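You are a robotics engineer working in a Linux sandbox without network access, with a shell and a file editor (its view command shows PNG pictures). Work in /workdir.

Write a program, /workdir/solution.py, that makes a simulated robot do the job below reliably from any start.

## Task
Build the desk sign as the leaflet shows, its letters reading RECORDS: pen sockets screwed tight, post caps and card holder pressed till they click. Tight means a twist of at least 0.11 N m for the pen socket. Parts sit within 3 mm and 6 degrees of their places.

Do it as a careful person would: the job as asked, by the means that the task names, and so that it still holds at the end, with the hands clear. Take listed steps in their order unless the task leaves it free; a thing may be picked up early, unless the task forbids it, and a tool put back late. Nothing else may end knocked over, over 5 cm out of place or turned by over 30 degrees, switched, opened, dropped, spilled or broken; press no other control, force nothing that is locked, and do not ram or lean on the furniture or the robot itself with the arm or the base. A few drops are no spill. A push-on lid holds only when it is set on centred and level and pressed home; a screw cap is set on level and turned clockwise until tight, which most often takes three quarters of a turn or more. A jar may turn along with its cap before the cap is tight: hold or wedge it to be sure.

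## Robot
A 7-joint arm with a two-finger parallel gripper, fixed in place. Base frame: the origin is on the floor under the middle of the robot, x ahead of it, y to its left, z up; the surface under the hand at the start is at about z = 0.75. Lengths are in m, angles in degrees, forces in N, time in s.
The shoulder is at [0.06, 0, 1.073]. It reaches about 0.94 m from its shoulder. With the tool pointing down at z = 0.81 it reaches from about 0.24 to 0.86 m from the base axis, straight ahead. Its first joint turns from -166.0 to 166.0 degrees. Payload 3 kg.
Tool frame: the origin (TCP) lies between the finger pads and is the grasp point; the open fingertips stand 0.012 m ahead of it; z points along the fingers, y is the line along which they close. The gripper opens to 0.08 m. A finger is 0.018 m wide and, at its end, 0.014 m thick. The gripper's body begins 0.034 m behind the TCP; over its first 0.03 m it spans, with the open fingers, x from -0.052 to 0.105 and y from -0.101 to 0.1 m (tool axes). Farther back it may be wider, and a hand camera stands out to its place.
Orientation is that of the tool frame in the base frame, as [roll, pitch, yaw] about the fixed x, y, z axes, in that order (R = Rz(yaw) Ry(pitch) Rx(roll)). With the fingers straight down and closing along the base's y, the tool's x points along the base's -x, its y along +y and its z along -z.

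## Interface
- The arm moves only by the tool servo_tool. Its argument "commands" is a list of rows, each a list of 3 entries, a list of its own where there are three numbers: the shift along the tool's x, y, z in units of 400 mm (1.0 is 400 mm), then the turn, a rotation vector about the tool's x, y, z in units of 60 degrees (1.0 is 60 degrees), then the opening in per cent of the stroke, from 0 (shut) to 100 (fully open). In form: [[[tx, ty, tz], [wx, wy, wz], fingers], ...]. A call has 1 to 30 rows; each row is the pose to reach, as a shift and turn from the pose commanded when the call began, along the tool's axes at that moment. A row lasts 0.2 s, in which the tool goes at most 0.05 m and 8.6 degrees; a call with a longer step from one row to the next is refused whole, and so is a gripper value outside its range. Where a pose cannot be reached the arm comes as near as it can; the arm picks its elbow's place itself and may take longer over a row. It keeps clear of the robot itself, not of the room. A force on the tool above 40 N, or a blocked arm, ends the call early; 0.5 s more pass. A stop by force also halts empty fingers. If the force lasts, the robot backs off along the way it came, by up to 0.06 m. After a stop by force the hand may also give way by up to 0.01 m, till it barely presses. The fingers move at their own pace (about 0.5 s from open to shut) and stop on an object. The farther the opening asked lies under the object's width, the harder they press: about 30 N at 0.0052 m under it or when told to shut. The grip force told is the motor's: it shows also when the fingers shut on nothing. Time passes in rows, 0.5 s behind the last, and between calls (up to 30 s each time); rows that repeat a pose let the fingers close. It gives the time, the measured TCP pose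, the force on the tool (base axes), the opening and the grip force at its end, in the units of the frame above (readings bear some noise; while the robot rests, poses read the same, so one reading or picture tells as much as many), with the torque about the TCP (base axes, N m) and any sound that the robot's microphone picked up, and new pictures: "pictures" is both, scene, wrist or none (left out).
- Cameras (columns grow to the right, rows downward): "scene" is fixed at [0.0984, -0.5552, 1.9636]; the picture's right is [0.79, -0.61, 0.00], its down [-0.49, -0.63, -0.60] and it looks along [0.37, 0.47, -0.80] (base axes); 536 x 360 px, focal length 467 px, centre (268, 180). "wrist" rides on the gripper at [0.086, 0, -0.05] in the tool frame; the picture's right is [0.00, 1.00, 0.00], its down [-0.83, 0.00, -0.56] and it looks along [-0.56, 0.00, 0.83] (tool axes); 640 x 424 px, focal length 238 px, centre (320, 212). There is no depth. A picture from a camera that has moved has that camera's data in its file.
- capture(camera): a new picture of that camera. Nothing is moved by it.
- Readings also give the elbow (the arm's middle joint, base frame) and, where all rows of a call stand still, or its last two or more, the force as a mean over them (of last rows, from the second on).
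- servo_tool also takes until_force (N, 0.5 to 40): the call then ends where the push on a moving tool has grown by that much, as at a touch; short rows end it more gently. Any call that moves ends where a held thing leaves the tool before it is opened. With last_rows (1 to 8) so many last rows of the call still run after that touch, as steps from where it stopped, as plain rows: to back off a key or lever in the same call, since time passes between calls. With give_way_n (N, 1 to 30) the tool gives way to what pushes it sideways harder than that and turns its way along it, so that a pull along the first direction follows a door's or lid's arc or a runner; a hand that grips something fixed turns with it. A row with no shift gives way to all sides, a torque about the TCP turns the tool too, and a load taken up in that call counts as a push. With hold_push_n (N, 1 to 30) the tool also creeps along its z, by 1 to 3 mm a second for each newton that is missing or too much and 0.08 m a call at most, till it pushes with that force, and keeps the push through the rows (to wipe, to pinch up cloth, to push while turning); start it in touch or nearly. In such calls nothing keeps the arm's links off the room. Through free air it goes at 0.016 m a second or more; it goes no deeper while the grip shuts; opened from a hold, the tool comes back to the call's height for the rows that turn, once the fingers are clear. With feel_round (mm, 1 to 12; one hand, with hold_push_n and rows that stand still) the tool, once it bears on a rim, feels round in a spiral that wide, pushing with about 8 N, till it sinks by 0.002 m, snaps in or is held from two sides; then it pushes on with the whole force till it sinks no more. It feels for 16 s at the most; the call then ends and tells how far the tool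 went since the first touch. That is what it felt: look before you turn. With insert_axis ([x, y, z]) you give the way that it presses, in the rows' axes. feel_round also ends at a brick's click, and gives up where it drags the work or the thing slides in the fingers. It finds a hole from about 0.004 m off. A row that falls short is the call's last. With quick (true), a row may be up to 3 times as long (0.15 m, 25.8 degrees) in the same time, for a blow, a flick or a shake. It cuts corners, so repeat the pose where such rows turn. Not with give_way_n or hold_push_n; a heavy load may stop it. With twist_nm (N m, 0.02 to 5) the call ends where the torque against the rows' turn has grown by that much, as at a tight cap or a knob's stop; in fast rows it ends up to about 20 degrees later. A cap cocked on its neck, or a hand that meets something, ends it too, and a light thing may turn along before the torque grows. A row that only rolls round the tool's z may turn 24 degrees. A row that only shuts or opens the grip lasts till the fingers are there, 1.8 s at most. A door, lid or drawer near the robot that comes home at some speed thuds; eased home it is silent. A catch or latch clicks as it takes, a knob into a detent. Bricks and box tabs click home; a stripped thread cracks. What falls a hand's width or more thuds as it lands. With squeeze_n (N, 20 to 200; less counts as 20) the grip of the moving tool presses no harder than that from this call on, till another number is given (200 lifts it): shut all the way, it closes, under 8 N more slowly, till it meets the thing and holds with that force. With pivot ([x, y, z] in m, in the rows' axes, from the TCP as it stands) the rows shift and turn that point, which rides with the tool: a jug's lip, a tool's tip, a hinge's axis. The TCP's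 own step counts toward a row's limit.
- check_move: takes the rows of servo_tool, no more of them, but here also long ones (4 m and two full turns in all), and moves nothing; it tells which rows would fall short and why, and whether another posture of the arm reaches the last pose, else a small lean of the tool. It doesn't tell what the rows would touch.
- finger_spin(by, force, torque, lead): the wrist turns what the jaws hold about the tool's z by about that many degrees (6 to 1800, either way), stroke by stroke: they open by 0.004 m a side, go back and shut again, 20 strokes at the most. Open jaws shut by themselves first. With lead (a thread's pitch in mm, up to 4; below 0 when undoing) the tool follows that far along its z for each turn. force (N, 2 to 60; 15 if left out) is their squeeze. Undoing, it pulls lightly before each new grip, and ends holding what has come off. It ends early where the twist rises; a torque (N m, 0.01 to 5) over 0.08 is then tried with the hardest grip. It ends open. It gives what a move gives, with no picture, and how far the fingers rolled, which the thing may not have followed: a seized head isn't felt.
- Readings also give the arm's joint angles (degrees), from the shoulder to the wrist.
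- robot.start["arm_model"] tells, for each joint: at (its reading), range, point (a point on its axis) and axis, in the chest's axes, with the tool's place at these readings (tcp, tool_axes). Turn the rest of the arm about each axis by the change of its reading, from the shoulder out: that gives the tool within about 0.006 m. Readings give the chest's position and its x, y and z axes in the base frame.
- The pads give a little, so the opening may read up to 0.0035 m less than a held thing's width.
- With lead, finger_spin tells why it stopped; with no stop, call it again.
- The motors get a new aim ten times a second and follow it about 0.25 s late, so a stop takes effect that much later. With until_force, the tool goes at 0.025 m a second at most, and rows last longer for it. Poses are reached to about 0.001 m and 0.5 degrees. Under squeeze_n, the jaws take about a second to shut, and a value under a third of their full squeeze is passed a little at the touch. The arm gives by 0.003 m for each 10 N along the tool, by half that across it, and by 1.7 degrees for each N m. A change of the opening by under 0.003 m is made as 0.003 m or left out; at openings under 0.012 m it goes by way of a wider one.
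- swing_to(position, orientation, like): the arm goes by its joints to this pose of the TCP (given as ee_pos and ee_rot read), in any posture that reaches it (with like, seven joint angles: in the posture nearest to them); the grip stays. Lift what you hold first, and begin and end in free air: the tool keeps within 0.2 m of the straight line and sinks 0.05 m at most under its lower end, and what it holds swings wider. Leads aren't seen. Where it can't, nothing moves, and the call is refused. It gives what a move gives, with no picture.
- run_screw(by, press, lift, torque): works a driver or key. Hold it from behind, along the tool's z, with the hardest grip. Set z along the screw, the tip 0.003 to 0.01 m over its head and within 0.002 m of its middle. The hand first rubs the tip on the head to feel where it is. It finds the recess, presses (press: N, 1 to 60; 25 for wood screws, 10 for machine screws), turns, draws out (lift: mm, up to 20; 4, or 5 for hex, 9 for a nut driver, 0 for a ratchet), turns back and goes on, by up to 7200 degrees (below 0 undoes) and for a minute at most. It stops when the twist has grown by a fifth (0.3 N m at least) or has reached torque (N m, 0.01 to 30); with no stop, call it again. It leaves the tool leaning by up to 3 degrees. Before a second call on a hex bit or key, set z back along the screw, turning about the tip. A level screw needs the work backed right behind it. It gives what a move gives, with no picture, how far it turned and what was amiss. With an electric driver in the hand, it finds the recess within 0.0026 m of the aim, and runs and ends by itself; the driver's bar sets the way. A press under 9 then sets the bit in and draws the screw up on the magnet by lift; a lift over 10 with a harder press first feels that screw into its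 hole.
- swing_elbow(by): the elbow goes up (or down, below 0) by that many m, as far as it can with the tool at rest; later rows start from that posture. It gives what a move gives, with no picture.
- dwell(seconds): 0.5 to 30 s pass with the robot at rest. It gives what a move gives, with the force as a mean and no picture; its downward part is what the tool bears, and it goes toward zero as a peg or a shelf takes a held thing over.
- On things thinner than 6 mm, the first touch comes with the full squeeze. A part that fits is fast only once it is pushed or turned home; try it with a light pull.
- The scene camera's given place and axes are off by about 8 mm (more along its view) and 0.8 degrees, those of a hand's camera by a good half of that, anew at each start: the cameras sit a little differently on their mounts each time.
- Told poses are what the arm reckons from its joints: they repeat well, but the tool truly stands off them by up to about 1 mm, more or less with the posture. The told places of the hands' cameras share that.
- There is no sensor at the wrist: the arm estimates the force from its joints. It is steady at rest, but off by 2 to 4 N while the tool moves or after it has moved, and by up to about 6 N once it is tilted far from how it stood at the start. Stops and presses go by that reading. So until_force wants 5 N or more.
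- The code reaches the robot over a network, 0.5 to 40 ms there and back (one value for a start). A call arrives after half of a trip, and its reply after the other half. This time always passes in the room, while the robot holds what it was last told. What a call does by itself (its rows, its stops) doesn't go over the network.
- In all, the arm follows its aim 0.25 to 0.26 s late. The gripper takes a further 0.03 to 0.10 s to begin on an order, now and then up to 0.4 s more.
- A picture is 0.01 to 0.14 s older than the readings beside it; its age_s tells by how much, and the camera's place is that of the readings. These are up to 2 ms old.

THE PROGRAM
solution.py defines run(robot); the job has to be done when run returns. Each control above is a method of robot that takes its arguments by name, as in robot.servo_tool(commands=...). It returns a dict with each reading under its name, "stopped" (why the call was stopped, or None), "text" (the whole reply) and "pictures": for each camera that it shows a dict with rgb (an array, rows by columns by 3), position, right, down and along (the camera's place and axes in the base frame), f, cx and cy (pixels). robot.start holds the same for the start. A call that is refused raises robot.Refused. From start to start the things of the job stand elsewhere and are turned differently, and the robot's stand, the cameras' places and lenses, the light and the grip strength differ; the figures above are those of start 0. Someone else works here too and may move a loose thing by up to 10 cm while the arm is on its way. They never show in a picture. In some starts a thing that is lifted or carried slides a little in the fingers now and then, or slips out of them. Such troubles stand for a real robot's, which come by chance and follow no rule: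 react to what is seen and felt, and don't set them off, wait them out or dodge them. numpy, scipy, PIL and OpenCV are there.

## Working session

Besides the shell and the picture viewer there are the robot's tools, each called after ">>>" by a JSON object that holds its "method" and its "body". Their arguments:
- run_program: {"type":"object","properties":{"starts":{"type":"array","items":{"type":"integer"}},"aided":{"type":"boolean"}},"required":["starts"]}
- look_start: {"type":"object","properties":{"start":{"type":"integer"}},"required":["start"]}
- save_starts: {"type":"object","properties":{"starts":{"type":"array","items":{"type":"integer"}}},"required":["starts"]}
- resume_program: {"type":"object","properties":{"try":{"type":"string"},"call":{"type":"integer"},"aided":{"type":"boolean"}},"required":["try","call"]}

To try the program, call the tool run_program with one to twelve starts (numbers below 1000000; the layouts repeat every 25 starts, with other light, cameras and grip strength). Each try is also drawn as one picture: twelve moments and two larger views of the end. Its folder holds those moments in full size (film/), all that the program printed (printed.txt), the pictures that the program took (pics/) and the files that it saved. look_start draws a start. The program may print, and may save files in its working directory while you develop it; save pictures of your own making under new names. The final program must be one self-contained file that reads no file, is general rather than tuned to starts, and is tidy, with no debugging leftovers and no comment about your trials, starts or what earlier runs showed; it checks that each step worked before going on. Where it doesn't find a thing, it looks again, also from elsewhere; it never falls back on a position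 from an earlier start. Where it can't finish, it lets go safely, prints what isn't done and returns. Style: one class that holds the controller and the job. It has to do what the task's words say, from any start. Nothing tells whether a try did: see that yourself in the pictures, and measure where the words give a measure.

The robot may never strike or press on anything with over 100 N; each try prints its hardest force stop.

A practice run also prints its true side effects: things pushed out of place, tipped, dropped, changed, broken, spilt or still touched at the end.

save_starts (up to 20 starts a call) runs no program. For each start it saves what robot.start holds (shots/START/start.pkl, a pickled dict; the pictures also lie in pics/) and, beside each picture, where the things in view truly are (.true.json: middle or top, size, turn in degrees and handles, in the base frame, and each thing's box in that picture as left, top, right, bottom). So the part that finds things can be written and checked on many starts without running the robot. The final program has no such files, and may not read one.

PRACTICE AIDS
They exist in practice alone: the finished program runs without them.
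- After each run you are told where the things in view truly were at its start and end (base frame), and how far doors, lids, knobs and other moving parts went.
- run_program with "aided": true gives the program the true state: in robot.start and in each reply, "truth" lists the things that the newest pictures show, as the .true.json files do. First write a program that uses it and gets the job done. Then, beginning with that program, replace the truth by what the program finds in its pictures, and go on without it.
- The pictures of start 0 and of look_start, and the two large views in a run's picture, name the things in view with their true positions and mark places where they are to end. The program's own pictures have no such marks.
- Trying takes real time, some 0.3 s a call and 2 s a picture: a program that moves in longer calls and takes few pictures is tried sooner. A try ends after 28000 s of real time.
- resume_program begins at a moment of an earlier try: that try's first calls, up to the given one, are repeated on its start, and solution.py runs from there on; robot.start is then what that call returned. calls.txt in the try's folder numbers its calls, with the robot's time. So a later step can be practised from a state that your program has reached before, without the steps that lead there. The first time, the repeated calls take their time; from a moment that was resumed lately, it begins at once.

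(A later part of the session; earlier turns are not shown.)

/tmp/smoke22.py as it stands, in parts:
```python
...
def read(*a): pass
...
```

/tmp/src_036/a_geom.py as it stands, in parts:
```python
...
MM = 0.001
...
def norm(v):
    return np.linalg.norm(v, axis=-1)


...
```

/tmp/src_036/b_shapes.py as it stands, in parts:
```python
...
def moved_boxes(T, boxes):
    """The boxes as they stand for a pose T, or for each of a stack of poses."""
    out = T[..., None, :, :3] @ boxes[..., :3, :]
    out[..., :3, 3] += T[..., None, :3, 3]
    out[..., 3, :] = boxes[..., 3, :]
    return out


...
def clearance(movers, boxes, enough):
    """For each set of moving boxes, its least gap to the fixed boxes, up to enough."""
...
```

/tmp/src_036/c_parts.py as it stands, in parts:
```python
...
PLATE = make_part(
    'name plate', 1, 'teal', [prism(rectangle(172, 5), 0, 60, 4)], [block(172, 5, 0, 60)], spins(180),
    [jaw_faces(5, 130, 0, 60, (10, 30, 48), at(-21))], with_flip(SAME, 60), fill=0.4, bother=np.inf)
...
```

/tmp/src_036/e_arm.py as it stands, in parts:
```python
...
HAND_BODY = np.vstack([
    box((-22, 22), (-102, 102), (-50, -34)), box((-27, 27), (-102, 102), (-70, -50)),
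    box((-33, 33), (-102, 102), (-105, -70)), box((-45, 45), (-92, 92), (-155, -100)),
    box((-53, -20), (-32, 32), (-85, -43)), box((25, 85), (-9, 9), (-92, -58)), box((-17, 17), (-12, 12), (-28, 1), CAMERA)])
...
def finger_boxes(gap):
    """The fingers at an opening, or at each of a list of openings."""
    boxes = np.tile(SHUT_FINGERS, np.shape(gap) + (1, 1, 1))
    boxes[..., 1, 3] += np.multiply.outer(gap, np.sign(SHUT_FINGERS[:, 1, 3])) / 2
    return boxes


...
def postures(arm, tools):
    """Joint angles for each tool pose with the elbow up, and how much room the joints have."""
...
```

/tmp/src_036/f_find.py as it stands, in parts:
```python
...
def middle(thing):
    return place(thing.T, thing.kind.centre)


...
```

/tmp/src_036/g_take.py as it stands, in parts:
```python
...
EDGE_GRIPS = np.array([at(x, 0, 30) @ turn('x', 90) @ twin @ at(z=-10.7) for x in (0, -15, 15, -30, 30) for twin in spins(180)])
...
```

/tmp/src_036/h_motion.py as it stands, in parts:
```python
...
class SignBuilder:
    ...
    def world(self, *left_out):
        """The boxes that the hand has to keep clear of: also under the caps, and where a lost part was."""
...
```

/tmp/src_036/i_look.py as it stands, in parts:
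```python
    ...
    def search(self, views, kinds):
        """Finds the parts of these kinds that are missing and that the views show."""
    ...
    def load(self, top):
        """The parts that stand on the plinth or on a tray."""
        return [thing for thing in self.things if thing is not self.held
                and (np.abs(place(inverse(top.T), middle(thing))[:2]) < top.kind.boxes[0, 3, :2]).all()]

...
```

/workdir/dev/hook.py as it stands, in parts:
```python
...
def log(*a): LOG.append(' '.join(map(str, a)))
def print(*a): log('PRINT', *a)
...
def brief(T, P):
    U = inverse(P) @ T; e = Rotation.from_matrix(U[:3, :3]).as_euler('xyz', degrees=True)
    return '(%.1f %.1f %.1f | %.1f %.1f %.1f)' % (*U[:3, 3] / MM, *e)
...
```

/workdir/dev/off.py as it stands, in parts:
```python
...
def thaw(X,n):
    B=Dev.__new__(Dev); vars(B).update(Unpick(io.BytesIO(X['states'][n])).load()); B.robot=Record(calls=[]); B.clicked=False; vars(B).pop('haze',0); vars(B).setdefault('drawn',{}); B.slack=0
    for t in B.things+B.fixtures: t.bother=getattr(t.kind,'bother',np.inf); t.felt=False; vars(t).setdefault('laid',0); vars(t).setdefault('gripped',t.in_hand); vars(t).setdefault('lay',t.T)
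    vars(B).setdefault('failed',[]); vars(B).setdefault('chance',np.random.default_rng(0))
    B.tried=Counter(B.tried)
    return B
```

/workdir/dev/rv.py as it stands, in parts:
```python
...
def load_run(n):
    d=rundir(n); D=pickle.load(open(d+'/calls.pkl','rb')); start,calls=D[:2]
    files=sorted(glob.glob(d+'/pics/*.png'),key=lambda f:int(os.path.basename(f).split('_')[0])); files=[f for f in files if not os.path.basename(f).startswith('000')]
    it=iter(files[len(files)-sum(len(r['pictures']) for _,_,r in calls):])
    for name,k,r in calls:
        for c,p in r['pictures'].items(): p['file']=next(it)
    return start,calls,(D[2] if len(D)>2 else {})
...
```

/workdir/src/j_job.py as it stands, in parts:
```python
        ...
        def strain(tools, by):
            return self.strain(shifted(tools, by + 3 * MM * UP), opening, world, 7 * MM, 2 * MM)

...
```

```bash
cd /workdir && cat src/f_find.py src/g_read.py; grep -n "PLATE" -A4 src/c_parts.py | head -40
```

```text
# ---------------------------------------------------------------- finding the parts

SIDES = np.array([np.eye(4), *(turn(axis, a) for axis in 'xy' for a in (90, -90)), turn('x', 180)])


def make_thing(kind, T, score=1.0):
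    return Record(kind=kind, T=T, score=score, in_hand=None, laid=0, bother=getattr(kind, 'bother', np.inf),
                  evidence=np.zeros((len(kind.ways), len(kind.labels))) if kind in PARTS else None)


def boxes_of(*things):
    return np.vstack([NO_BOXES] + [moved_boxes(thing.T, thing.kind.boxes) for thing in things])


def middle(thing):
    return place(thing.T, thing.kind.centre)


def shift_all(things, by):
    for thing in things:
        thing.T = shifted(thing.T, by)


def spun(T, centre, axis, angle):
    return nudged(T, np.r_[0, 0, 0, np.radians(angle) * np.asarray(axis)], centre)


def set_down(kind, T, point):
    """The pose with the axes of T that has the part's underside over the point."""
    T = pose(R=T[:3, :3])
    low = corners(moved_boxes(T, kind.boxes))[:, 2].min()
    return shifted(T, point - [*place(T, kind.centre)[:2], low])


def plinth_site(picture):
    """Roughly where the dark plinth lies between its two wooden trays, by the room's camera."""
    view, line = make_view(picture), np.arange(-1.1, 1.105, 0.01)
    X = np.stack(np.meshgrid(0.3 + line, line, [DESK + 0.015], indexing='ij'), -1)[:, :, 0]
    colours = sample(view.rgb, project(view, X)).astype(np.float32)
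    warm = colours[..., 0] - colours[..., 2]
    warm = ramp(warm / np.percentile(warm[colours.any(-1)], 97), 0.2, 0.5).astype(np.float32)
    near, sites = grid(500, 10).reshape(101, 101, 3), []
    for yaw in range(-180, 180, 3):
        u, v, _ = place(turn('z', -yaw), near / MM).transpose(2, 0, 1)
        kernel = 0
        for left, right, front, back, weight in ((-440, -210, -95, 130, 1), (205, 445, -95, 130, 1), (-155, 155, -80, 75, -1),
                                                 (-450, 450, -200, -120, -1), (-520, -460, -100, 130, -0.3)):
            area = (u > left) & (u < right) & (v > front) & (v < back)
            kernel = kernel + weight * area / area.sum()
        vote = cv2.filter2D(warm, -1, kernel, borderType=cv2.BORDER_CONSTANT) - 9 * (X @ turn('z', yaw)[:3, 1] < 0.2)
        sites.append((vote.max(), yaw, X.reshape(-1, 3)[vote.argmax()]))
    _, yaw, point = max(sites, key=lambda site: site[0])
    return pose([*point[:2], DESK]) @ turn('z', yaw)


def rests(kind):
    """For each side that a part can lie on, its turns that look different."""
    if 'rests' not in kind.cache:
        groups, seen, alike = [], np.zeros((0, 3, 3)), np.vstack(kind.ways[:, None] @ kind.twins)
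        for side in SIDES:
            group = []
            for T in spins(10) @ side:
                if not (np.einsum('ij,nij->n', T[:3, :3], seen) > 2.98).any():
                    group.append(T)
                    seen = np.vstack([seen, (T @ alike)[:, :3, :3]])
            groups += [group] * bool(group)
        kind.cache['rests'] = groups
    return kind.cache['rests']


def best_views(views, kind, T, blockers, count):
    """The nearest of the views that show most of a part."""
    centre = place(T, kind.centre)
    views = [view for view in views if in_frame(view, project(view, centre))]
    worth = [edges_in_view(kind, T, view, blockers, 40).share ** 2 / norm(view.T[:3, 3] - centre) for view in views]
    return [views[k] for k in np.argsort(worth)[::-1][:count] if worth[k] > 0.2 * max(worth)]


def likeness(kind, T, views, blockers):
    """How much the pictures look like the part at that pose, from 0 to 1."""
    match, fill, halo, shown = [], [], [], 0.0
    for view in views:
        edges = edges_in_view(kind, T, view, blockers, 200)
        if len(edges.X):
            offset, clear = seek_edges(view, edges, 2)
            like, rim = paint(view, kind.colour), edges.inward != 0
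            inner = project(view, 0.65 * edges.X + 0.35 * place(T, kind.centre))
            outer = edges.pixels - 4 * edges.inward[:, None] * edges.normal
            match.extend(np.minimum(1.5 * clear / (1 + (offset / 0.9) ** 2), 1))
            fill.extend(sample(like, inner[None])[0] / 255)
            halo.extend(sample(like, outer[None])[0][rim] / 255)
            shown += edges.share
    if len(halo) < 12:
        return 0.0
    return np.mean(match) * min(np.mean(fill) / kind.fill, 1) * (1 - 0.7 * np.mean(halo)) * min(shown / 0.8, 1)


def leans_in_hole(kind, T):
    return kind.wobble > 1 and T[2, 2] > 0.9


def lies_flat(kind, T):
    return kind is PLATE and abs(T[2, 1]) > 0.4


def leaning(kind, T, a=0, b=0):
    """A pen's pose in the hole where it stands, if it leans by these angles."""
    return pose(place(T, kind.pivot)) @ turn('z', heading(T[:3, 0])) @ turn('x', a) @ turn('y', b) @ pose(-kind.pivot)


def leanings(kind, T, reach=99):
    """The poses in which a pen may lean in its hole, up to reach (degrees) from T."""
    poses = [leaning(kind, T, a, b) for a, b, _ in grid(12, 1.5) / MM if np.hypot(a, b) < 13]
    return [T] + [U for U in poses if np.degrees(norm((U - T)[:3, 2])) < reach]


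def refined(kind, T, views, blockers):
    """The part fitted to the views: leaning as it does in T, unless it plainly doesn't. A pen may lie either way."""
    if leans_in_hole(kind, T):
        T = best_start(kind, leanings(kind, T), views, blockers, grid(2, 2))[0]
    elif kind.wobble > 1:
        T = fit(kind, T, views, blockers, FLAT, (4, 4, 3, 2))[0]
        T = best_start(kind, T @ kind.ways, views, blockers, np.outer(np.arange(-25, 26) * MM, T[:3, 2]), 200)[0]
    elif lies_flat(kind, T):
        T = fit(kind, T, views, blockers, FLAT, (4, 4, 3, 2))[0]
        T = best_start(kind, [T], views, blockers, np.outer(np.arange(-70, 71) * MM, T[:3, 0]), 300)[0]
    level = fit(kind, T, views, blockers, FLAT, (3, 3, 2, 2))[0]
    free = fit(kind, level, views, blockers, FREE, (3, 3, 3, 2, 2))[0]
    level, free = (make_thing(kind, U, likeness(kind, U, views, blockers)) for U in (level, free))
    return free if free.score > 1.15 * level.score else level


def colour_spots(kind, ground, height, views, blockers):
    """The points, so high over a grid, at which the views agree on a patch of the part's colour; the best first."""
    points = ground + height * UP
    total, weight = np.zeros(points.shape[:2]), np.zeros(points.shape[:2]) + 3
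    for view in views:
        eye, pixels = view.T[:3, 3], project(view, points)
        shows = in_frame(view, pixels) & (norm(points - eye) < 0.5) & (eye[2] > points[..., 2] + 0.02)
        if shows.any():
            sight = points[shows] - eye
            shows[shows] = in_sight(view, points[shows] - sight / sight[:, 2:] * (height - 7 * MM), blockers)
            near = shows * norm(points - eye) ** -2.0
            total, weight = total + near * sample(paint(view, kind.colour), pixels) / 255, weight + near
    agreed = cv2.GaussianBlur(total / weight, (0, 0), 1.5) / kind.fill
    agreed -= cv2.GaussianBlur(agreed, (0, 0), 10)
    peaks = (agreed >= cv2.dilate(agreed, np.ones((7, 7)))) & (agreed > 0.15)
    return points[peaks][np.argsort(-agreed[peaks])]


def guess_at(kind, spot, levels, views, blockers):
    """The likeliest poses of a part that rests near the spot on one of the levels."""
    views = best_views(views, kind, set_down(kind, np.eye(4), np.r_[spot[:2], max(levels)]), blockers, 4)
    shifts = grid(min(max(kind.size) / MM / 2, 20), 2, (np.array(levels) - levels[0]) / MM)
    starts = [best_start(kind, [set_down(kind, T, np.r_[spot[:2], levels[0]]) for T in group], views, blockers, shifts)
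              for group in rests(kind)]
    top = max(vote for _, vote in starts)
    return [refined(kind, T, views, blockers) for T, vote in starts if vote > max(0.8 * top, 0.15)]


def guess_leaning(kind, centre, views, blockers):
    """The likeliest poses of a part that has its middle near the centre and may lean any way."""
    views = best_views(views, kind, pose(centre - kind.centre), blockers, 3)
    starts, shifts = [], grid(12, 3, range(-12, 13, 3))
    for group, lean in itertools.product(rests(kind), (20, 40)):
        turns = [way @ turn('x', lean) @ way.T @ T for T in group[::2] for way in spins(45)]
        poses = [shifted(T, centre - place(T, kind.centre)) for T in turns]
        starts.append(best_start(kind, poses, views, blockers, shifts, 40))
    starts.sort(key=lambda start: -start[1])
    return [refined(kind, fit(kind, T, views, blockers, FREE, (6, 5, 4, 4))[0], views, blockers) for T, _ in starts[:4]]


def same_pose(A, B, mm, degrees):
    return norm((A - B)[:3, 3]) < mm * MM and norm(turn_between(A, B)) < degrees


def alike(a, b):
    """Whether two things are the same part in much the same pose."""
    if a.kind is not b.kind or norm(middle(a) - middle(b)) > 8 * MM:
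        return False
    return np.einsum('ij,nij->n', a.T[:3, :3], (b.T @ np.vstack(b.kind.ways[:, None] @ b.kind.twins))[:, :3, :3]).max() > 2.9


def overlap(a, b):
    """Whether two things would be in one another."""
    if norm(middle(a) - middle(b)) > (norm(a.kind.size) + norm(b.kind.size)) / 2:
        return False
    return clearance(boxes_of(a)[None], boxes_of(b), 0)[0] < -4 * MM

# ---------------------------------------------------------------- reading the parts
# A part's outline leaves open which way round it is. Its print and its holes tell that.

WORD = 'RECORDS'
DOT = 0.5       # mm between the points at which a printed face is looked up


def inks(drawing, cell):
    """The patches of ink that a drawing shows side by side, its cells so many mm wide."""
    patches = zip(*(line.split() for line in drawing.strip().splitlines()))
    patches = [np.float32([['.:+#'.index(c) for c in row] for row in patch]) for patch in patches]
    return [cv2.resize(patch, None, fx=cell / DOT, fy=cell / DOT) for patch in patches]


LETTER.labels = 'RECODS'
LETTER.prints = [(at(0, -7.9, 26) @ turn('x', 90), inks("""
    .#####+:...... ..:++++++#+... ......:+++:... .....:++:..... .++++++::..... .....::+:.....
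    .#######+..... ..:########... ....:#######:. ...:######:... :########+.... ....+#####:...
    .###::###:.... ..:##++++++... ...+####+###+. ..+###++###:.. :###++#####... ...+######+...
    .##+...##+.... ..:##:........ ..+##+....:++. ..##+....##+.. :##.....+##+.. ...##+..:++...
    .##+...##+.... ..+##......... .:##+......... .+#+......##:. :##......+##.. ...##:........
    .##+..:##+.... ..+##:........ .+#+.......... .##:......+#+. :##.......##:. ...###:.......
    .###+####..... ..+###++++:... .##+.......... .##.......:#+. :##.......+#+. ...:###+......
    .#######:..... ..:#######+... .##:.......... :##.......:#+. :##.......+#+. ....+####:....
    .###+###+..... ..+###++++:... .##:.......... .##.......:#+. :##.......+#+. .....:####....
    .##+..###:.... ..+##:........ .##+.......... .##:......+#+. :##.......##:. .......+##+...
    .##+..:###.... ..:##......... .+##.......... .+#+......##:. :##......:##.. ........+##...
    .##+...:##+... ..:##:........ ..###......:+. .:##:....+##.. :##.....:##+.. ..:#....+##...
    .##+....+##:.. ..+##+::::+... ..:###+:::+##. ..+###++###:.. :##+:++####... ..:##:::##+...
    .##+.....###.. ..+########:.. ...:########+. ...+######:... :########+.... ..:#######:...
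    .++:.....:++:. ..:########... ....:++###+:.. ....:+#++:.... :######+:..... ...:+####:....
    .............. .............. .............. .............. .............. ..............
    """, 1.6)), (at(0, 0, 44), inks("""
    ..:::+:... ...:::::.. ....:::... ...:++:... ..:::::... ...::::...
    .:######:. ..+#####:. ..:####+.. ..+####+.. .+#####+.. ..+####+..
    .:######+. ..+#####:. ..######+. .:######:. .+######:. .:######:.
    .:##:.+##. ..+##+::.. .:##+:###. .+##.:##+. .+##..##+. .:##::##+.
    .:##..:##. ..+##..... .:##..+##. .+#+..+#+. .+#+..##+. .+##..:+:.
    .:##..+##. ..+##..... .:##..+##. .+#+..+#+. .+#+..+#+. .:##:.....
    .:##+:##+. ..+##:.... .:##..:+:. .+#+..+#+. .+#+..+#+. ..###:....
    .:######:. ..+####+.. .:##...... .+#+..+#+. .+#+..+#+. ..:###:...
    .:######.. ..+#####.. .:##...... .+#+..+#+. .+#+..+#+. ...:###:..
    .:##+:##+. ..+##++:.. .:##...... .+#+..+#+. .+#+..+#+. ....:###..
    .:##..+#+. ..+##..... .:##..:#+. .+#+..+#+. .+#+..+#+. .....:##+.
    .:##..+#+. ..+#+..... .:##..+##. .+#+..+#+. .+#+..+#+. .:#+..##+.
    .:##..+#+. ..+#+..... .:##..+##. .+##..##+. .+#+..+#+. .+##..+#+.
    .:##..+#+. ..+##:.... .:##+:###. .+##::##+. .+##..##+. .:##::##+.
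    .:##:.+##. ..+#####:. ..######+. .:######:. .+######:. .:######:.
    .:##:.+##. ..+#####:. ..:#####.. ..:####:.. .+#####+.. ..+####+..
    ..++..:+:. ...++++:.. ....:+:... ....::.... .:++++:... ....:::...
    """, 0.75))]
PACK.prints = [(side @ at(0, -6, 40) @ turn('x', 90), inks("""
    ....................................
    .+#++:#.#...+#++:...++++.+:.:#:+#++.
    .+:..:#.#...++.....++..+:+:.:#..#...
    .+#++:#.#...+###:..++..+++:.:#..#...
    .#+:::#.#...++.....++..#:++.:+..#...
    .#:..:#.###++##++...+##+.:#+#:..#...
    ..........:...::.....:.....:........
    """, 2.0)) for side in spins(180)]
PLATE.prints = [(side @ at(0, -2.5, 30.5) @ turn('x', 90), [-gold for gold in inks("""
    ..............................................................
    .:+++++::++:.:+:.:++++:.:++:.:++:++::+++::..:++::+++::..:++:..
    .:##::::.+#+..+..#+..+#:.+#:..+:.+#..+#.:#+..+#..##..::.#:.::.
    .:++..:..++#+.+.:#:..:#+.+#:..+..+#..+#..##..##..##..:.:#+....
    ..+#++:..+:+#:+.+#:...#+.+#...+..+#..+#::#+..##..##:+:..+##+..
    ..++:::..+.:##+.+#:...#+.+#...+..+#..+#+#+...+#..##:::...:+#+.
    ..++...:.+..:##.:#:..:#+.+#:..+..+#..+#.+#:..##..##...:::..+#.
    .:+#:::+.+:..:#..+#::++..:#+:++..+#..+#:.##:.##..##:::+:+::++.
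    .::::::::+:...:...::##:...::+:..:::::+::.:++:::::++::::.:++:..
    ....................:##:......................................
    ......................:.......................................
    """, 2.0)]) for side in spins(180)]

GROOVED = np.array([1.0, 0.0, 0.0])
for kind, marks in (
        (SOCKET, [mouth(circle(17), 48), mouth(circle(5), 0, -UP)]),
        (CAP, [mouth(rectangle(19, 19), 0, -UP)]), (POT, [mouth(circle(30.2), 34)]),
        (POST, [mouth(rectangle(6, 6, 6), 88), edge_rows([9, -9, 16], [9, 9, 16], GROOVED, GROOVED, HOLLOW),
                np.vstack([edge_rows([9, y, 16], [9, y, 88], GROOVED, GROOVED, HOLLOW) for y in (-3, 3)])])):
    kind.tells = [make_shape([rows], [kind.boxes]) for rows in marks]


def sharpened(image, blur):
    return cv2.GaussianBlur(image, (0, 0), blur) - cv2.GaussianBlur(image, (0, 0), 2.0 / DOT)


def print_evidence(view, frame, patches, blockers):
    """For each patch of ink, how much a face in the picture speaks for it or against it."""
    sight = view.T[:3, 3] - frame[:3, 3]
    pixel, facing = norm(sight) / view.f / MM, unit(sight) @ frame[:3, 2]
    rows, columns = np.array(patches[0].shape) + 4
    x, y = np.meshgrid(np.arange(columns) - columns / 2 + 0.5, rows / 2 - 0.5 - np.arange(rows))
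    X = place(frame, np.dstack([x, y, 0 * x]) * DOT * MM)
    if facing < 0.2 or in_sight(view, X[2::5, 2::5].reshape(-1, 3), blockers).mean() < 0.9:
        return np.zeros(len(patches))
    seen = sample(view.rgb, project(view, X)).mean(2).astype(np.float32)
    seen = sharpened(-seen / (np.percentile(seen, 80) + 1), 0.5)
    blur = min(0.5 * pixel / np.sqrt(facing), 1.5) / DOT
    agreed = [cv2.matchTemplate(seen, sharpened(np.pad(patch, 2), blur)[2:-2, 2:-2], cv2.TM_CCOEFF_NORMED).max()
              for patch in patches]
    agreed = np.maximum(agreed, 0) ** 2 * seen.var() / (seen.var() + 0.015 ** 2)
    return min(facing / pixel ** 2, 1) * (-np.log(1.02 - agreed) - 0.4)


def hole_evidence(view, tells, T, blockers):
    """How much the picture speaks for the rims of a part's holes, or against them."""
    edges = edges_in_view(tells, T, view, blockers)
    if len(edges.X) < 8:
        return 0.0
    sight = view.T[:3, 3] - edges.X.mean(0)
    pixel, facing = norm(sight) / view.f / MM, unit(sight) @ T[:3, :3] @ tells.edges[0, 6:9]
    offset, clear = seek_edges(view, edges, 2)
    return 2 * edges.share * min(facing / pixel, 1) ** 2 * (np.mean(clear / (1 + (offset / 1.5) ** 2)) - 0.4)


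def read(thing, view, blockers):
    """Adds what a picture says for each way round that a thing may be, and for each of its labels."""
    kind, more = thing.kind, np.zeros((len(thing.kind.ways), len(thing.kind.labels)))
    for row, T in zip(more, thing.T @ kind.ways):
        for frame, patches in kind.prints:
            row += print_evidence(view, T @ frame, patches, blockers)
        for tells in kind.tells:
            row += hole_evidence(view, tells, T, blockers)
    thing.evidence = thing.evidence + more


def turn_right_way(thing, label=' '):
    """Gives a thing the pose that its evidence favours; tells how sure that is and whether it changed."""
    ways, column = thing.kind.ways, thing.evidence[:, thing.kind.labels.index(label)]
    best, lead = column.argmax(), np.diff(np.sort(np.r_[-9, column]))[-1]
    alike = np.einsum('aij,btij->abt', (ways[best] @ ways)[:, :3, :3], (ways[:, None] @ thing.kind.twins)[..., :3, :3])
    thing.T, thing.evidence = thing.T @ ways[best], thing.evidence[alike.max(2).argmax(1)]
    return lead, best != 0
83:PLATE = make_part(
84-    'name plate', 1, 'teal', [prism(rectangle(172, 5), 0, 60, 4)], [block(172, 5, 0, 60)], spins(180),
85-    [jaw_faces(5, 130, 0, 60, (10, 30, 48), at(-21))], with_flip(SAME, 60), fill=0.4, bother=np.inf)
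86-CAP = make_part(
87-    'post cap', 2, 'brass', [prism(rectangle(25, 25), 0, 14)], [block(25, 25, 0, 14)], spins(90),
--
118:PARTS = [PLATE, PACK, RED_PEN, BLUE_PEN, POST, INKPOT, POT, SOCKET, CAP, HOLDER, LETTER]
119-
120-# Where the trays have seats for parts: the tray, the part and its pose in the tray.
121-BERTHS = ([(0, LETTER, at(x, -85, 8)) for x in (-90, -30, 30, 90)] + [(0, LETTER, at(x, -20, 8)) for x in (-60, 0, 60)]
122-          + [(0, POST, at(x, 48, 8)) for x in (-95, -40)]
123:          + [(0, PLATE, at(0, 100, 8)), (1, PACK, at(-65, 85, 18))]
124-          + [(1, pen, at(x, 85, 18)) for x in (39, 99) for pen in (RED_PEN, BLUE_PEN)])
```

```bash
cd /workdir && cat > /tmp/d1.py <<'E'
exec(open('dev/off.py').read())
import warnings; warnings.simplefilter('ignore')
np.set_printoptions(precision=1,suppress=True,linewidth=200)
for r in sys.argv[1:]:
    start,calls,X=load_run(r)
    L=open(glob.glob(f'runs/{r}')[0]+'/log.txt').read().splitlines()
    for i,l in enumerate(L):
        if 'no room to take the name' in l: break
    else: continue
    n=int([m for m in L[:i] if 'STANDUP' in m][-1].split()[1][1:])
    ks=sorted(X['states']); B=thaw(X,[k for k in ks if k>=n][0])
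    p=[t for t in B.lost+B.things if t.kind is PLATE][-1]
    if p not in B.things: B.things.append(p)
    tools=p.T@EDGE_GRIPS; w=B.world(p)
    f=clearance(moved_boxes(tools,finger_boxes(.066)),w[:1],.004)/MM; f2=clearance(moved_boxes(tools,finger_boxes(.066)),w[1:],.02)/MM
    b=clearance(moved_boxes(tools,HAND_BODY),w,.03)/MM
    print(r,n,brief(p.T,B.site),'r %.2f'%norm(middle(p)[:2]),'\n  desk',f,'other',f2,'body',b,'\n  spare',postures(B.arm,tools)[1],'strain',B.strain(tools,.066,w))
E
OMP_NUM_THREADS=1 python /tmp/d1.py $(ls runs | grep ^037); sed -n 1,60p src/e_arm.py | grep -n "finger_boxes" -A8; grep -n "SURROUNDINGS" -B1 -A8 src/c_parts.py | head -30
```

```text
037_start1 150 (231.1 -261.3 2.5 | 90.0 0.0 91.7) r 0.41 
  desk [0.9 0.9 0.9 0.9 0.9 0.9 0.9 0.9 0.9 0.9] other [20. 20. 20. 20. 20. 20. 20. 20. 20. 20.] body [30.  30.  30.  30.  30.  30.  30.  30.  29.7 30. ] 
  spare [-9.5 -2.9 -8.1 -4.  -9.1 -1.7 -6.8 -5.  -8.2 -0.6] strain [inf inf inf inf inf inf inf inf inf inf]
037_start10 134 (-7.1 -269.6 2.5 | 90.0 0.0 148.0) r 0.42 
  desk [0.9 0.9 0.9 0.9 0.9 0.9 0.9 0.9 0.9 0.9] other [20. 20. 20. 20. 20. 20. 20. 20. 20. 20.] body [30. 30. 30. 30. 30. 30. 30. 30. 30. 30.] 
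  spare [-3.1 -3.1 -3.3 -3.3 -2.9 -2.9 -3.4 -3.4 -2.6 -2.6] strain [inf inf inf inf inf inf inf inf inf inf]
037_start16 144 (73.5 -270.5 2.5 | 90.0 0.0 147.2) r 0.36 
  desk [0.9 0.9 0.9 0.9 0.9 0.9 0.9 0.9 0.9 0.9] other [20. 20. 20. 20. 20. 20. 20. 20. 20. 20.] body [30. 30. 30. 30. 30. 30. 30. 30. 30. 30.] 
  spare [ -9.5  -9.5  -9.9  -9.9  -9.   -9.  -10.3 -10.3  -8.4  -8.4] strain [inf inf inf inf inf inf inf inf inf inf]
037_start19 130 (130.9 -232.7 0.3 | 87.7 0.9 -135.8) r 0.47 
  desk [-2.1 -2.1 -1.9 -1.9 -2.4 -2.4 -1.7 -1.7 -2.6 -2.6] other [20. 20. 20. 20. 20. 20. 20. 20. 20. 20.] body [30.  30.  30.  30.  30.  30.  28.4 25.1 30.  30. ] 
  spare [-0.3 -0.3  1.2  1.2 -1.9 -1.9  2.8  2.8 -3.5 -3.5] strain [inf inf inf inf inf inf inf inf inf inf]
037_start2 111 (-388.7 -268.5 2.5 | 90.0 0.0 -130.0) r 0.47 
  desk [0.9 0.9 0.9 0.9 0.9 0.9 0.9 0.9 0.9 0.9] other [20. 20. 20. 20. 20. 20. 20. 20. 20. 20.] body [30.  30.  30.  30.  30.  30.  30.  28.9 30.  30. ] 
  spare [3.2 3.2 3.5 3.5 2.9 2.9 3.9 3.9 2.6 2.6] strain [inf inf inf inf inf inf inf inf inf inf]
037_start22 172 (312.8 -271.9 2.5 | 90.0 0.0 145.0) r 0.46 
  desk [0.9 0.9 0.9 0.9 0.9 0.9 0.9 0.9 0.9 0.9] other [20. 20. 20. 20. 20. 20. 20. 20. 20. 20.] body [30. 30. 30. 30. 30. 30. 30. 30. 30. 30.] 
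  spare [2.2 2.2 2.5 2.5 1.9 1.9 2.9 2.9 1.6 1.6] strain [inf inf inf inf inf inf inf inf inf inf]
037_start23 128 (-40.6 -270.1 2.5 | 90.0 0.0 173.6) r 0.35 
  desk [0.9 0.9 0.9 0.9 0.9 0.9 0.9 0.9 0.9 0.9] other [20. 20. 20. 20. 20. 20. 20. 20. 20. 20.] body [30. 30. 30. 30. 30. 30. 30. 30. 30. 30.] 
  spare [-8.3 -8.3 -7.9 -7.9 -8.6 -8.6 -7.5 -7.5 -8.8 -8.8] strain [inf inf inf inf inf inf inf inf inf inf]
037_start24 130 (-13.9 -225.5 2.5 | 90.0 0.0 115.3) r 0.42 
  desk [0.9 0.9 0.9 0.9 0.9 0.9 0.9 0.9 0.9 0.9] other [20. 20. 20. 20. 20. 20. 20. 20. 20. 20.] body [30. 30. 30. 30. 30. 30. 30. 30. 30. 30.] 
  spare [-1.2 -1.1 -2.4 -2.4 -0.4  0.3 -3.7 -3.7  0.3  1.6] strain [inf inf inf inf inf inf inf inf inf inf]
037_start4 186 (-210.6 1.9 16.5 | 90.0 -0.0 88.1) r 0.62 
  desk [4. 4. 4. 4. 4. 4. 4. 4. 4. 4.] other [-9.1 -9.1 -9.1 -9.1 -9.1 -9.1 -9.1 -9.1 -9.1 -9.1] body [ 9.2  9.2  9.2  9.2  2.   2.   9.2  9.2 -7.  -7. ] 
  spare [18.7 18.7 17.3 17.3 20.2 20.2 15.8 15.8 21.8 21.8] strain [inf inf inf inf inf inf inf inf inf inf]
037_start6 124 (114.1 -234.3 2.0 | 90.7 -0.7 153.8) r 0.38 
  desk [-0.6 -0.6 -0.8 -0.8 -0.4 -0.4 -0.9 -0.9 -0.2 -0.2] other [20. 20. 20. 20. 20. 20. 20. 20. 20. 20.] body [26.4 26.4 30.  30.  22.1 22.1 30.  30.  22.1 22.1] 
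  spare [-6.7 -6.7 -7.1 -7.1 -6.3 -6.3 -7.3 -7.3 -5.8 -5.8] strain [inf inf inf inf inf inf inf inf inf inf]
037_start8 168 (104.2 -261.4 2.5 | 90.0 -0.0 99.1) r 0.40 
  desk [0.9 0.9 0.9 0.9 0.9 0.9 0.9 0.9 0.9 0.9] other [20. 20. 20. 20. 20. 20. 20. 20. 20. 20.] body [30. 30. 30. 30. 30. 30. 30. 30. 30. 30.] 
  spare [-6.2 -4.4 -5.4 -5.4 -7.6 -3.3 -6.4 -6.4 -8.9 -2.3] strain [inf inf inf inf inf inf inf inf inf inf]
21:def finger_boxes(gap):
22-    """The fingers at an opening, or at each of a list of openings."""
23-    boxes = np.tile(SHUT_FINGERS, np.shape(gap) + (1, 1, 1))
24-    boxes[..., 1, 3] += np.multiply.outer(gap, np.sign(SHUT_FINGERS[:, 1, 3])) / 2
25-    return boxes
26-
27-
28-def arm_model(start):
29-    """The joints' axes and the tool's pose at the start readings, in the base frame."""
44-# Seen from the plinth: the desk, and the room that the hand leaves to what else stands on it.
45:SURROUNDINGS = np.vstack([
46-    box((-1500, 1500), (-500, 900), (-100, 0)), box((0, 400), (0, 470), (0, 100), at(494, -55, 0, -5)),
47-    box((-900, -520), (150, 420), (0, 90)), box((-900, 900), (360, 900), (0, 330))])
48-
49-
50-def spins(step):
51-    return np.array([turn('z', angle) for angle in range(0, 360, step)])
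52-
53-
```

```bash
cd /workdir && for s in 4 12 19; do echo "== $s"; sed -n '/LAID FLAT/,$p' runs/037_start$s/log.txt | grep -v "follow\|^STEP" | sed -n '/TAKE #[0-9]* name plate/,$p' | cut -c1-170 | head -22; done; for s in 10 16 22 23 24; do echo "== $s"; sed -n '/LAID FLAT/,$p' runs/037_start$s/log.txt | grep "PRINT\|FOUND\|TAKE" | cut -c1-120 | head -8; done
```

```text
== 4
  TAKE #129 name plate None (-342.5 -255.3 2.5 | 90.0 -0.0 -80.4) tool (-372.1 -260.3 13.2 | -180.0 -0.0 -80.4) open 66 cost 3.2 aside cpu 31
   refit #132 name plate 0.87 (-344.5 -257.0 2.5 | 90.0 -0.0 -83.8) [-2.2 0.1 0.0 | 0.0 0.0 -3.4] [ 0.8 -1.7]
     #134 servo_ until_for=9 z 13.0 F [1.8, -0.5, 2.9] gap 74.0  
   refit #135 name plate 0.79 (-344.7 -256.7 2.5 | 90.0 0.0 -83.7) [-0.2 0.3 -0.0 | 0.0 0.0 0.1] [ 1.6 -2.1]
     #141 servo_ until_for=9 z 51.0 F [1.4, 0.4, 2.6] gap 59.2  
     #142 servo_ until_for=6 z 37.1 F [-0.5, -1.0, 6.1] gap 59.2  
   refit #146 name plate 0.53 (-201.0 -5.5 2.2 | 60.0 0.0 89.8) [1.1 0.2 0.0 | 0.0 -0.0 -0.5] [ 1.2 -2.5]
  STANDUP #146 (-201.2 -4.6 2.2 | 60.0 -0.0 89.5) [ 1.2 -2.5]
     #151 servo_ until_for=7 z 37.9 F [0.6, -1.5, 2.0] gap 45.1  
     #152 servo_ until_for=15 z 56.7 F [0.8, -0.3, 1.9] gap 45.1  
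  FORGET #153 name plate (-201.0 -5.5 2.2 | 60.0 0.0 89.8)
PRINT the name plate did not tip up
  FOUND #162 name plate 0.55 (-207.3 -1.2 16.5 | 90.0 0.0 90.5)
  SEEK #162 name plate 1 -> 0
   refit #166 name plate 0.44 (-207.2 -0.4 16.5 | 90.0 0.0 90.3) [0.1 0.7 -0.0 | -0.0 0.0 -0.2] [-1.4 -1.5]
   refit #168 name plate 0.58 (-207.3 0.0 16.5 | 90.0 0.0 89.4) [-0.1 -0.0 0.0 | -0.0 -0.0 -0.9] [-1.8 -2. ]
   refit #172 name plate 0.50 (-206.8 0.2 16.5 | 90.0 0.0 88.9) [0.5 -0.1 0.0 | 0.0 -0.0 -0.5] [-2.2 -2.4]
  STANDUP #172 (-206.9 1.3 16.5 | 90.0 -0.0 88.8) [-2.2 -2.4]
  FORGET #172 name plate (-206.8 0.2 16.5 | 90.0 0.0 88.9)
PRINT the name plate cannot be read
  FOUND #181 name plate 0.56 (-207.5 -1.4 16.5 | 90.0 -0.0 90.4)
  SEEK #181 name plate 1 -> 0
== 12
  TAKE #118 name plate None (-389.3 -249.3 2.5 | 90.0 -0.0 -37.7) tool (-407.7 -273.0 13.2 | -180.0 -0.0 -37.7) open 66 cost 2.7 aside cpu 30
   refit #121 name plate 0.58 (-389.4 -248.9 2.5 | 90.0 -0.0 -37.6) [-0.1 0.3 -0.0 | -0.0 -0.0 0.1] [ 2.5 -1.7]
     #123 servo_ until_for=9 z 13.5 F [0.3, 0.2, 0.2] gap 73.9  
   refit #124 name plate 0.48 (-389.4 -248.9 2.5 | 90.0 -0.0 -37.8) [-0.1 0.1 -0.0 | -0.0 -0.0 -0.2] [ 2.5 -2.1]
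     #130 servo_ until_for=9 z 50.9 F [-0.6, -0.6, -0.7] gap 59.4  
     #131 servo_ until_for=6 z 37.2 F [0.0, 0.2, 0.3] gap 59.4 row 18: touch 
   refit #134 name plate 0.68 (-194.4 0.1 2.0 | 54.0 -0.0 89.9) [-0.3 0.1 -0.0 | 0.0 0.0 -0.2] [ 2.9 -2.5]
  STANDUP #134 (-194.3 0.2 2.0 | 54.0 -0.0 89.8) [ 2.9 -2.5]
     #138 servo_ until_for=7 z 37.9 F [0.4, 0.5, -0.8] gap 46.2  
     #139 servo_ until_for=15 z 56.1 F [2.0, 0.5, -0.4] gap 46.2  
     #144 servo_ until_for=15 z 63.8 F [1.0, 0.3, 0.0] gap 4.6  
     #145 servo_ until_for=15 z 55.7 F [1.4, 0.6, -0.1] gap 4.6 row 12: touch 
     #147 servo_ until_for=9 z 33.6 F [0.6, -0.1, -1.3] gap 12.6  
   hold #150 0.73 [-1.3 0.0 -0.1 | -0.1 -0.5 0.1]
  OVER #150
     #152 servo_ until_for=9 z 143.7 F [0.0, 0.6, -0.1] gap 5.0  
   hold #153 0.80 [0.1 -0.0 0.6 | -0.0 0.3 0.1]
   refit #153 post 0.88 (-90.5 58.1 8.0 | -0.0 -0.0 -1.6) [-0.4 0.0 -0.0 | -0.0 -0.0 -1.6] [ 7.  -0.1]
   refit #153 post 0.86 (88.9 58.2 8.0 | 0.0 0.0 -180.0) [0.0 0.0 0.0 | 0.0 0.0 0.0] [7.8 0. ]
   seat [-0.2 0.0 -0.0 | 0.0 0.0 0.0]
     #156 servo_ until_for=7 z 89.2 F [0.4, -0.2, 0.5] gap 5.0  
     #157 servo_ until_for=7 z 57.8 F [-0.6, -0.3, 0.5] gap 5.0 row 25: touch 
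== 19
  TAKE #190 name plate None (131.3 -232.8 2.5 | 90.0 -0.0 -135.9) tool (132.0 -190.4 13.2 | 180.0 0.0 44.1) open 66 cost 6.5 aside cpu 46
   refit #193 name plate 0.68 (131.1 -232.5 2.5 | 90.0 -0.0 -135.5) [-0.3 0.2 -0.0 | -0.0 -0.0 0.4] [ 1.9 -1.6]
     #195 servo_ until_for=9 z 13.6 F [0.9, -2.5, 1.7] gap 73.7  
   refit #196 name plate 0.74 (131.2 -232.3 2.5 | 90.0 -0.0 -135.6) [0.1 0.2 -0.0 | 0.0 -0.0 -0.1] [ 2.4 -2.1]
     #202 servo_ until_for=9 z 51.9 F [1.3, -0.9, 1.6] gap 59.2  
     #203 servo_ until_for=6 z 37.6 F [0.9, -3.5, 4.4] gap 59.2  
   refit #207 name plate 0.68 (-195.7 0.2 2.1 | 56.0 -0.0 89.9) [0.2 -0.0 0.0 | -0.0 -0.0 -0.1] [ 2.8 -2.5]
  STANDUP #207 (-196.3 -0.0 2.1 | 56.0 0.0 89.9) [ 2.8 -2.5]
     #209 servo_ until_for=7 z 37.8 F [0.1, -2.3, 1.7] gap 46.2  
     #210 servo_ until_for=15 z 56.6 F [0.2, -1.9, -0.6] gap 46.2  
     #215 servo_ until_for=15 z 64.2 F [1.0, 0.1, 0.2] gap 4.4  
     #216 servo_ until_for=15 z 56.5 F [2.1, -1.2, -0.8] gap 4.4 row 11: touch 
     #218 servo_ until_for=9 z 33.5 F [1.4, -0.6, -0.9] gap 12.4  
   hold #221 0.81 [-0.5 0.1 -0.0 | -0.0 -0.3 0.0]
  OVER #221
     #224 servo_ until_for=9 z 144.5 F [1.6, -2.2, 0.4] gap 5.0  
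   hold #225 0.80 [0.1 0.2 0.4 | -0.1 0.3 -0.1]
   refit #225 post 0.94 (-90.3 58.7 8.0 | 0.0 0.0 0.1) [-0.3 0.4 -0.0 | -0.0 -0.0 0.0] [ 9.3 -0.1]
   refit #225 post 0.78 (89.0 58.5 8.0 | -0.0 -0.0 -179.9) [0.0 0.0 0.0 | 0.0 0.0 0.0] [7.6 0. ]
   seat [-0.2 0.2 -0.0 | 0.0 0.0 0.0]
     #227 servo_ until_for=7 z 89.2 F [2.1, -0.6, 2.0] gap 5.0  
     #228 servo_ until_for=7 z 57.8 F [-0.1, -2.8, 1.3] gap 5.0 row 25: touch 
== 10
PRINT LAID FLAT
  FOUND #116 name plate 0.72 (-7.1 -269.6 2.5 | 90.0 0.0 148.0)
  TAKE #116 post cap None (-201.0 7.4 14.0 | -0.0 0.0 111.0) tool (-201.0 7.4 33.0 | -180.0 0.0 -159.0) open 31 cost 5.3
PRINT there is no room to take the name plate
  FOUND #143 name plate 0.71 (-7.2 -269.9 2.5 | 90.0 0.0 148.0)
PRINT there is no room to take the name plate
  FOUND #152 name plate 0.70 (-7.1 -269.8 2.5 | 90.0 0.0 148.2)
PRINT there is no room to take the name plate
== 16
PRINT LAID FLAT
  FOUND #125 name plate 0.90 (73.5 -270.5 2.5 | 90.0 0.0 147.2)
  TAKE #125 post cap None (-221.1 6.1 14.0 | -0.0 -0.0 95.7) tool (-221.1 6.1 33.0 | 180.0 -0.0 95.7) open 31 cost 5.3 a
PRINT there is no room to take the name plate
  FOUND #155 name plate 0.91 (73.6 -270.3 2.5 | 90.0 0.0 147.2)
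PRINT there is no room to take the name plate
  FOUND #165 name plate 0.91 (73.5 -270.2 2.5 | 90.0 0.0 147.2)
PRINT there is no room to take the name plate
== 22
PRINT LAID FLAT
  FOUND #172 name plate 0.88 (312.8 -271.9 2.5 | 90.0 0.0 145.0)
PRINT there is no room to take the name plate
  FOUND #181 name plate 0.89 (312.8 -272.0 2.5 | 90.0 0.0 145.0)
PRINT there is no room to take the name plate
  FOUND #190 name plate 0.87 (312.7 -271.8 2.5 | 90.0 0.0 145.0)
PRINT there is no room to take the name plate
  FOUND #199 name plate 0.87 (312.8 -271.9 2.5 | 90.0 0.0 145.0)
== 23
PRINT LAID FLAT
  FOUND #110 name plate 0.51 (-40.6 -270.1 2.5 | 90.0 0.0 173.6)
  TAKE #110 post cap None (-210.5 -11.1 14.0 | -0.0 -0.0 137.5) tool (-210.5 -11.1 33.0 | -180.0 0.0 -42.5) open 31 cost
PRINT there is no room to take the name plate
  FOUND #137 name plate 0.50 (-40.6 -270.2 2.5 | 90.0 0.0 173.7)
PRINT there is no room to take the name plate
  FOUND #147 name plate 0.49 (-41.5 -271.4 -7.8 | 70.9 11.1 173.3)
PRINT the name plate is not where it was
== 24
PRINT LAID FLAT
  FOUND #113 name plate 0.92 (40.3 -199.8 2.5 | 90.0 -0.0 -64.7)
  TAKE #113 post cap None (-220.2 -5.3 14.0 | -0.0 0.0 -176.7) tool (-220.2 -5.3 33.0 | -180.0 -0.0 3.3) open 31 cost 5.
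PRINT there is no room to take the name plate
  FOUND #139 name plate 0.91 (40.4 -199.8 2.5 | 90.0 -0.0 -64.7)
PRINT there is no room to take the name plate
  FOUND #148 name plate 0.88 (40.3 -199.7 2.5 | 90.0 -0.0 -64.7)
PRINT there is no room to take the name plate
```

```bash
cd /workdir && cat src/e_arm.py; python - <<'E'
import pickle,glob
d=pickle.load(open(glob.glob('shots/0/start.pkl')[0],'rb')); print(d['arm_model'])
E
```

```text
# ---------------------------------------------------------------- the arm

CAMERA = pose((0.086, 0, -0.05)) @ turn('y', -34.2) @ turn('z', 90)     # on the hand, as told
FINGERTIP, WIDE = 12 * MM, 80 * MM
STRAIGHT = 30       # the elbow's angle at which the arm is all but stretched
HAND_BODY = np.vstack([
    box((-22, 22), (-102, 102), (-50, -34)), box((-27, 27), (-102, 102), (-70, -50)),
    box((-33, 33), (-102, 102), (-105, -70)), box((-45, 45), (-92, 92), (-155, -100)),
    box((-53, -20), (-32, 32), (-85, -43)), box((25, 85), (-9, 9), (-92, -58)), box((-17, 17), (-12, 12), (-28, 1), CAMERA)])
SHUT_FINGERS = np.vstack([box((-wide, wide), side * np.array(y), z) for side in (-1, 1) for wide, y, z in (
    (9.5, (0, 14.7), (-13, 12.3)), (11, (2.5, 21), (-21, -9)), (11, (2.5, 27), (-40, -21)))])
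FACING = np.array([1.0, 0.0, 0.0])
OPEN_FINGERS = make_shape(      # their lines that face the camera, by y and z, and the side that is paler
    [edge_rows([9, side * y0, z0], [9, side * y1, z1], FACING, FACING, HOLLOW, (0, side * paler, 0), 1.5)
     for side in (-1, 1) for y0, z0, y1, z1, paler in (
         (49.3, -5, 49.3, 9, 1), (54.4, -5, 54.4, 9, -1), (40.5, 9.7, 54, 9.7, 0), (47.4, -5.9, 40, -12.3, 1), (56.3, -6, 65, -19.5, -1))],
    [block(18, 108, -20, 10)])


def finger_boxes(gap):
    """The fingers at an opening, or at each of a list of openings."""
    boxes = np.tile(SHUT_FINGERS, np.shape(gap) + (1, 1, 1))
    boxes[..., 1, 3] += np.multiply.outer(gap, np.sign(SHUT_FINGERS[:, 1, 3])) / 2
    return boxes


def arm_model(start):
    """The joints' axes and the tool's pose at the start readings, in the base frame."""
    model = start['arm_model']
    chest = pose(start['chest position'], Rotation.from_matrix(np.array(start['chest axes']).T).as_matrix())
    tool = pose(model['tcp'], Rotation.from_matrix(np.array(model['tool_axes']).T).as_matrix())
    axes = unit(np.array(model['axis'])) @ chest[:3, :3].T
    return Record(axes=axes, points=place(chest, model['point']), tool=chest @ tool,
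                  skews=np.cross(axes[:, None], -np.eye(3)),
                  angles=np.array(model['at']), limits=np.array(model['range']).T)


def forward(arm, q):
    """For a stack of joint angles: the tool's poses, the joints' axes and points on them."""
    R, p = np.tile(np.eye(3), (len(q), 1, 1)), np.zeros((len(q), 3))
    axes, points = [], []
    for angle, axis, K, point in zip(np.radians(q - arm.angles).T, arm.axes, arm.skews, arm.points):
        axes.append(R @ axis)
        points.append(R @ point + p)
        R = R @ (np.eye(3) + np.sin(angle)[:, None, None] * K + (1 - np.cos(angle))[:, None, None] * (K @ K))
        p = points[-1] - R @ point
    T = np.tile(np.eye(4), (len(q), 1, 1))
    T[:, :3, :3], T[:, :3, 3] = R, p
    return T @ arm.tool, np.stack(axes, 1), np.stack(points, 1)


def follow(arm, q, paths):
    """The joint angles along paths (step, path, 4, 4) with the least joint motion, and the miss."""
    q, trail, miss = np.array(q, float), [], 0.0
    for goals in paths:
        for _ in range(3):
            T, axes, points = forward(arm, q)
            error = np.c_[goals[:, :3, 3] - T[:, :3, 3],
                          0.5 * np.cross(T[:, :3, :3], goals[:, :3, :3], axis=1).sum(2)]
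            J = np.concatenate([np.cross(axes, T[:, None, :3, 3] - points), axes], 2)
            step = (J @ np.linalg.solve(J.swapaxes(1, 2) @ J + 1e-4 * np.eye(6), error[..., None]))[..., 0]
            q = q + np.degrees(step) / np.maximum(np.abs(step).max(1, keepdims=True) / np.radians(25), 1)
            q[:, 3] = np.maximum(q[:, 3], STRAIGHT)
        trail.append(q)
        miss = np.maximum(miss, norm(error))
    return np.array(trail), miss


def joint_room(arm, q):
    """How many degrees the joints are from their ends, and elbow and wrist from being straight."""
    room = np.minimum(q - arm.limits[0], arm.limits[1] - q).min(-1)
    return np.minimum(room, np.minimum(q[..., 3] - STRAIGHT, q[..., 5] - 6))


def arm_clearance(arm, q, boxes):
    """The least gap of the forearm and wrist, taken as balls, to the boxes."""
    T, axes, points = forward(arm, q)
    elbow, wrist, along, side = points[:, 3], points[:, 4], axes[:, 4], axes[:, 5]
    housing = [T[:, :3, 3] - back * T[:, :3, 2] for back in (0.16, 0.19, 0.22, 0.245)]
    balls = [(elbow, 0.10), (wrist - 0.33 * along, 0.08), (wrist - 0.25 * along, 0.07), (wrist, 0.058),
             ((wrist + housing[1]) / 2, 0.06)] + [(centre, 0.052) for centre in housing]
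    balls += [(wrist + 0.072 * side - back * along, 0.058) for back in (0, 0.06, 0.12, 0.18)]
    centres, radii = zip(*balls)
    return (point_gaps(np.stack(centres, 1), boxes).min(2) - radii).min(1)


def yaw_and_lean(T):
    """A hand pose as the yaw of the upright hand and the turn that then leans it."""
    axis = np.cross(-UP, T[:3, 2])
    lean = unit(axis) * np.arctan2(norm(axis), -T[2, 2])
    yaw = heading(-Rotation.from_rotvec(-lean).apply(T[:3, 0]))
    return yaw, turn('z', -yaw)[:3, :3] @ lean


def blend(A, B, shares, long_way=False):
    """Poses between two poses of the hand: straight in place, even in yaw and in lean."""
    (yaw_a, lean_a), (yaw_b, lean_b) = yaw_and_lean(A), yaw_and_lean(B)
    swing = wrap(yaw_b - yaw_a)
    swing -= long_way * np.copysign(360, swing)
    shares = np.asarray(shares, float)[:, None]
    R = (Rotation.from_rotvec((yaw_a + shares * swing) * UP, degrees=True)
         * Rotation.from_rotvec(lean_a + shares * (lean_b - lean_a)) * Rotation.from_rotvec([0, np.pi, 0]))
    out = np.tile(np.eye(4), (len(shares), 1, 1))
    out[:, :3, :3], out[:, :3, 3] = R.as_matrix(), A[:3, 3] + shares * (B[:3, 3] - A[:3, 3])
    return out


def waypoints(A, B, long_way=False, stride=0.035, swing=7.0):
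    """The poses from A (left out) to B, at most stride and swing apart."""
    rough = blend(A, B, np.linspace(0, 1, 9), long_way)
    angle = 8 * max(norm(turn_between(a, b)) for a, b in zip(rough, rough[1:]))
    count = max(1, int(np.ceil(max(norm(B[:3, 3] - A[:3, 3]) / stride, angle / swing))))
    return blend(A, B, np.arange(1, count + 1) / count, long_way)


def postures(arm, tools):
    """Joint angles for each tool pose with the elbow up, and how much room the joints have."""
    paths, seeds = [], []
    for T in tools:
        bearing = heading(T[:3, 3] - arm.points[0])
        yaw = bearing + np.clip(wrap(yaw_and_lean(T)[0] - bearing - 45), -160, 160) + 45
        seeds.append([bearing, 25, 0, 120, 0, 35, bearing - yaw])
        paths.append(blend(hand(T[:3, 3], yaw), T, [0, 0, 0.2, 0.4, 0.6, 0.8, 1, 1]))
    paths = np.array(paths).swapaxes(0, 1)
    q = follow(arm, seeds, paths[:-1])[0][-1]
    (q,), miss = follow(arm, q, paths[-1:])
    q = wrap(q - arm.limits.mean(0)) + arm.limits.mean(0)
    return q, np.where(miss < 0.002, joint_room(arm, q), -99)

{'at': [56.55, -3.92, 0.17, 122.87, 0.0, 61.05, 56.63], 'range': [[-164.0, 164.0], [-99.0, 99.0], [-164.0, 164.0], [6.0, 174.0], [-164.0, 164.0], [-33.0, 179.0], [-209.0, 119.0]], 'point': [[0.06, 0.0, 0.0], [0.06, 0.0, 0.0], [0.0481, -0.018, 0.3153], [0.0933, 0.0508, 0.3209], [0.2996, 0.365, 0.2073], [0.2996, 0.365, 0.2073], [0.3479, 0.4386, 0.1003]], 'axis': [[0.0, 0.0, 1.0], [-0.8343, 0.5513, 0.0], [-0.0377, -0.0571, 0.9977], [-0.8359, 0.5488, -0.0002], [0.4804, 0.7315, -0.484], [-0.8359, 0.5488, -0.0002], [0.0002, -0.0001, -1.0]], 'slides': [False, False, False, False, False, False, False], 'tcp': [0.3479, 0.4386, 0.0003], 'tool_axes': [[-1.0, -0.0014, -0.0002], [-0.0014, 1.0, -0.0001], [0.0002, -0.0001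, -1.0]]}
```

```bash
cd /workdir && python - <<'E'
import glob,re
rows=[]
for f in sorted(glob.glob('runs/0[23]*/log.txt')):
    if f[5:8] in('035','036','037'): continue
    L=open(f).read().splitlines()
    for i,l in enumerate(L):
        if 'slipped out' in l and l.startswith('PRINT'):
            fg=L[i-1]; tk=[m for m in L[:i] if 'TAKE' in m]
            if not tk or 'FORGET' not in fg: continue
            p=lambda s:list(map(float,re.search(r'\((\S+) (\S+) (\S+) \|',s).groups()))
            a,b=p(tk[-1]),p(fg)
            rows.append((l[10:-12],round(((a[0]-b[0])**2+(a[1]-b[1])**2)**.5),round(b[2]-a[2]),f[5:-8]))
print(len(rows), len([f for f in glob.glob('runs/0[23]*/log.txt')]))
print('far',sum(r[1]>30 for r in rows),'high',sum(r[2]>40 for r in rows))
print(sorted((r[1],r[2]) for r in rows))
print([r for r in rows if 'plate' in r[0]])
E
```

```text
54 125
far 21 high 39
[(0, 12), (0, 13), (0, 14), (0, 16), (1, 9), (1, 14), (1, 14), (1, 20), (1, 80), (1, 98), (1, 102), (1, 112), (2, 16), (2, 20), (2, 20), (2, 94), (2, 96), (2, 111), (4, 89), (4, 111), (5, 108), (6, 99), (8, 50), (10, 108), (12, 108), (13, 99), (13, 117), (14, 39), (14, 94), (16, 30), (20, 118), (21, 127), (30, 101), (33, 118), (37, 94), (51, 94), (61, 121), (67, 112), (99, 109), (103, 29), (124, 122), (155, 99), (156, 34), (168, 92), (178, 131), (202, 169), (204, 100), (209, 130), (211, 120), (214, 104), (232, 99), (302, 100), (342, 85), (502, 80)]
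[('name plate', 1, 102, '032_start78'), ('name plate', 21, 127, '034_start125')]
```

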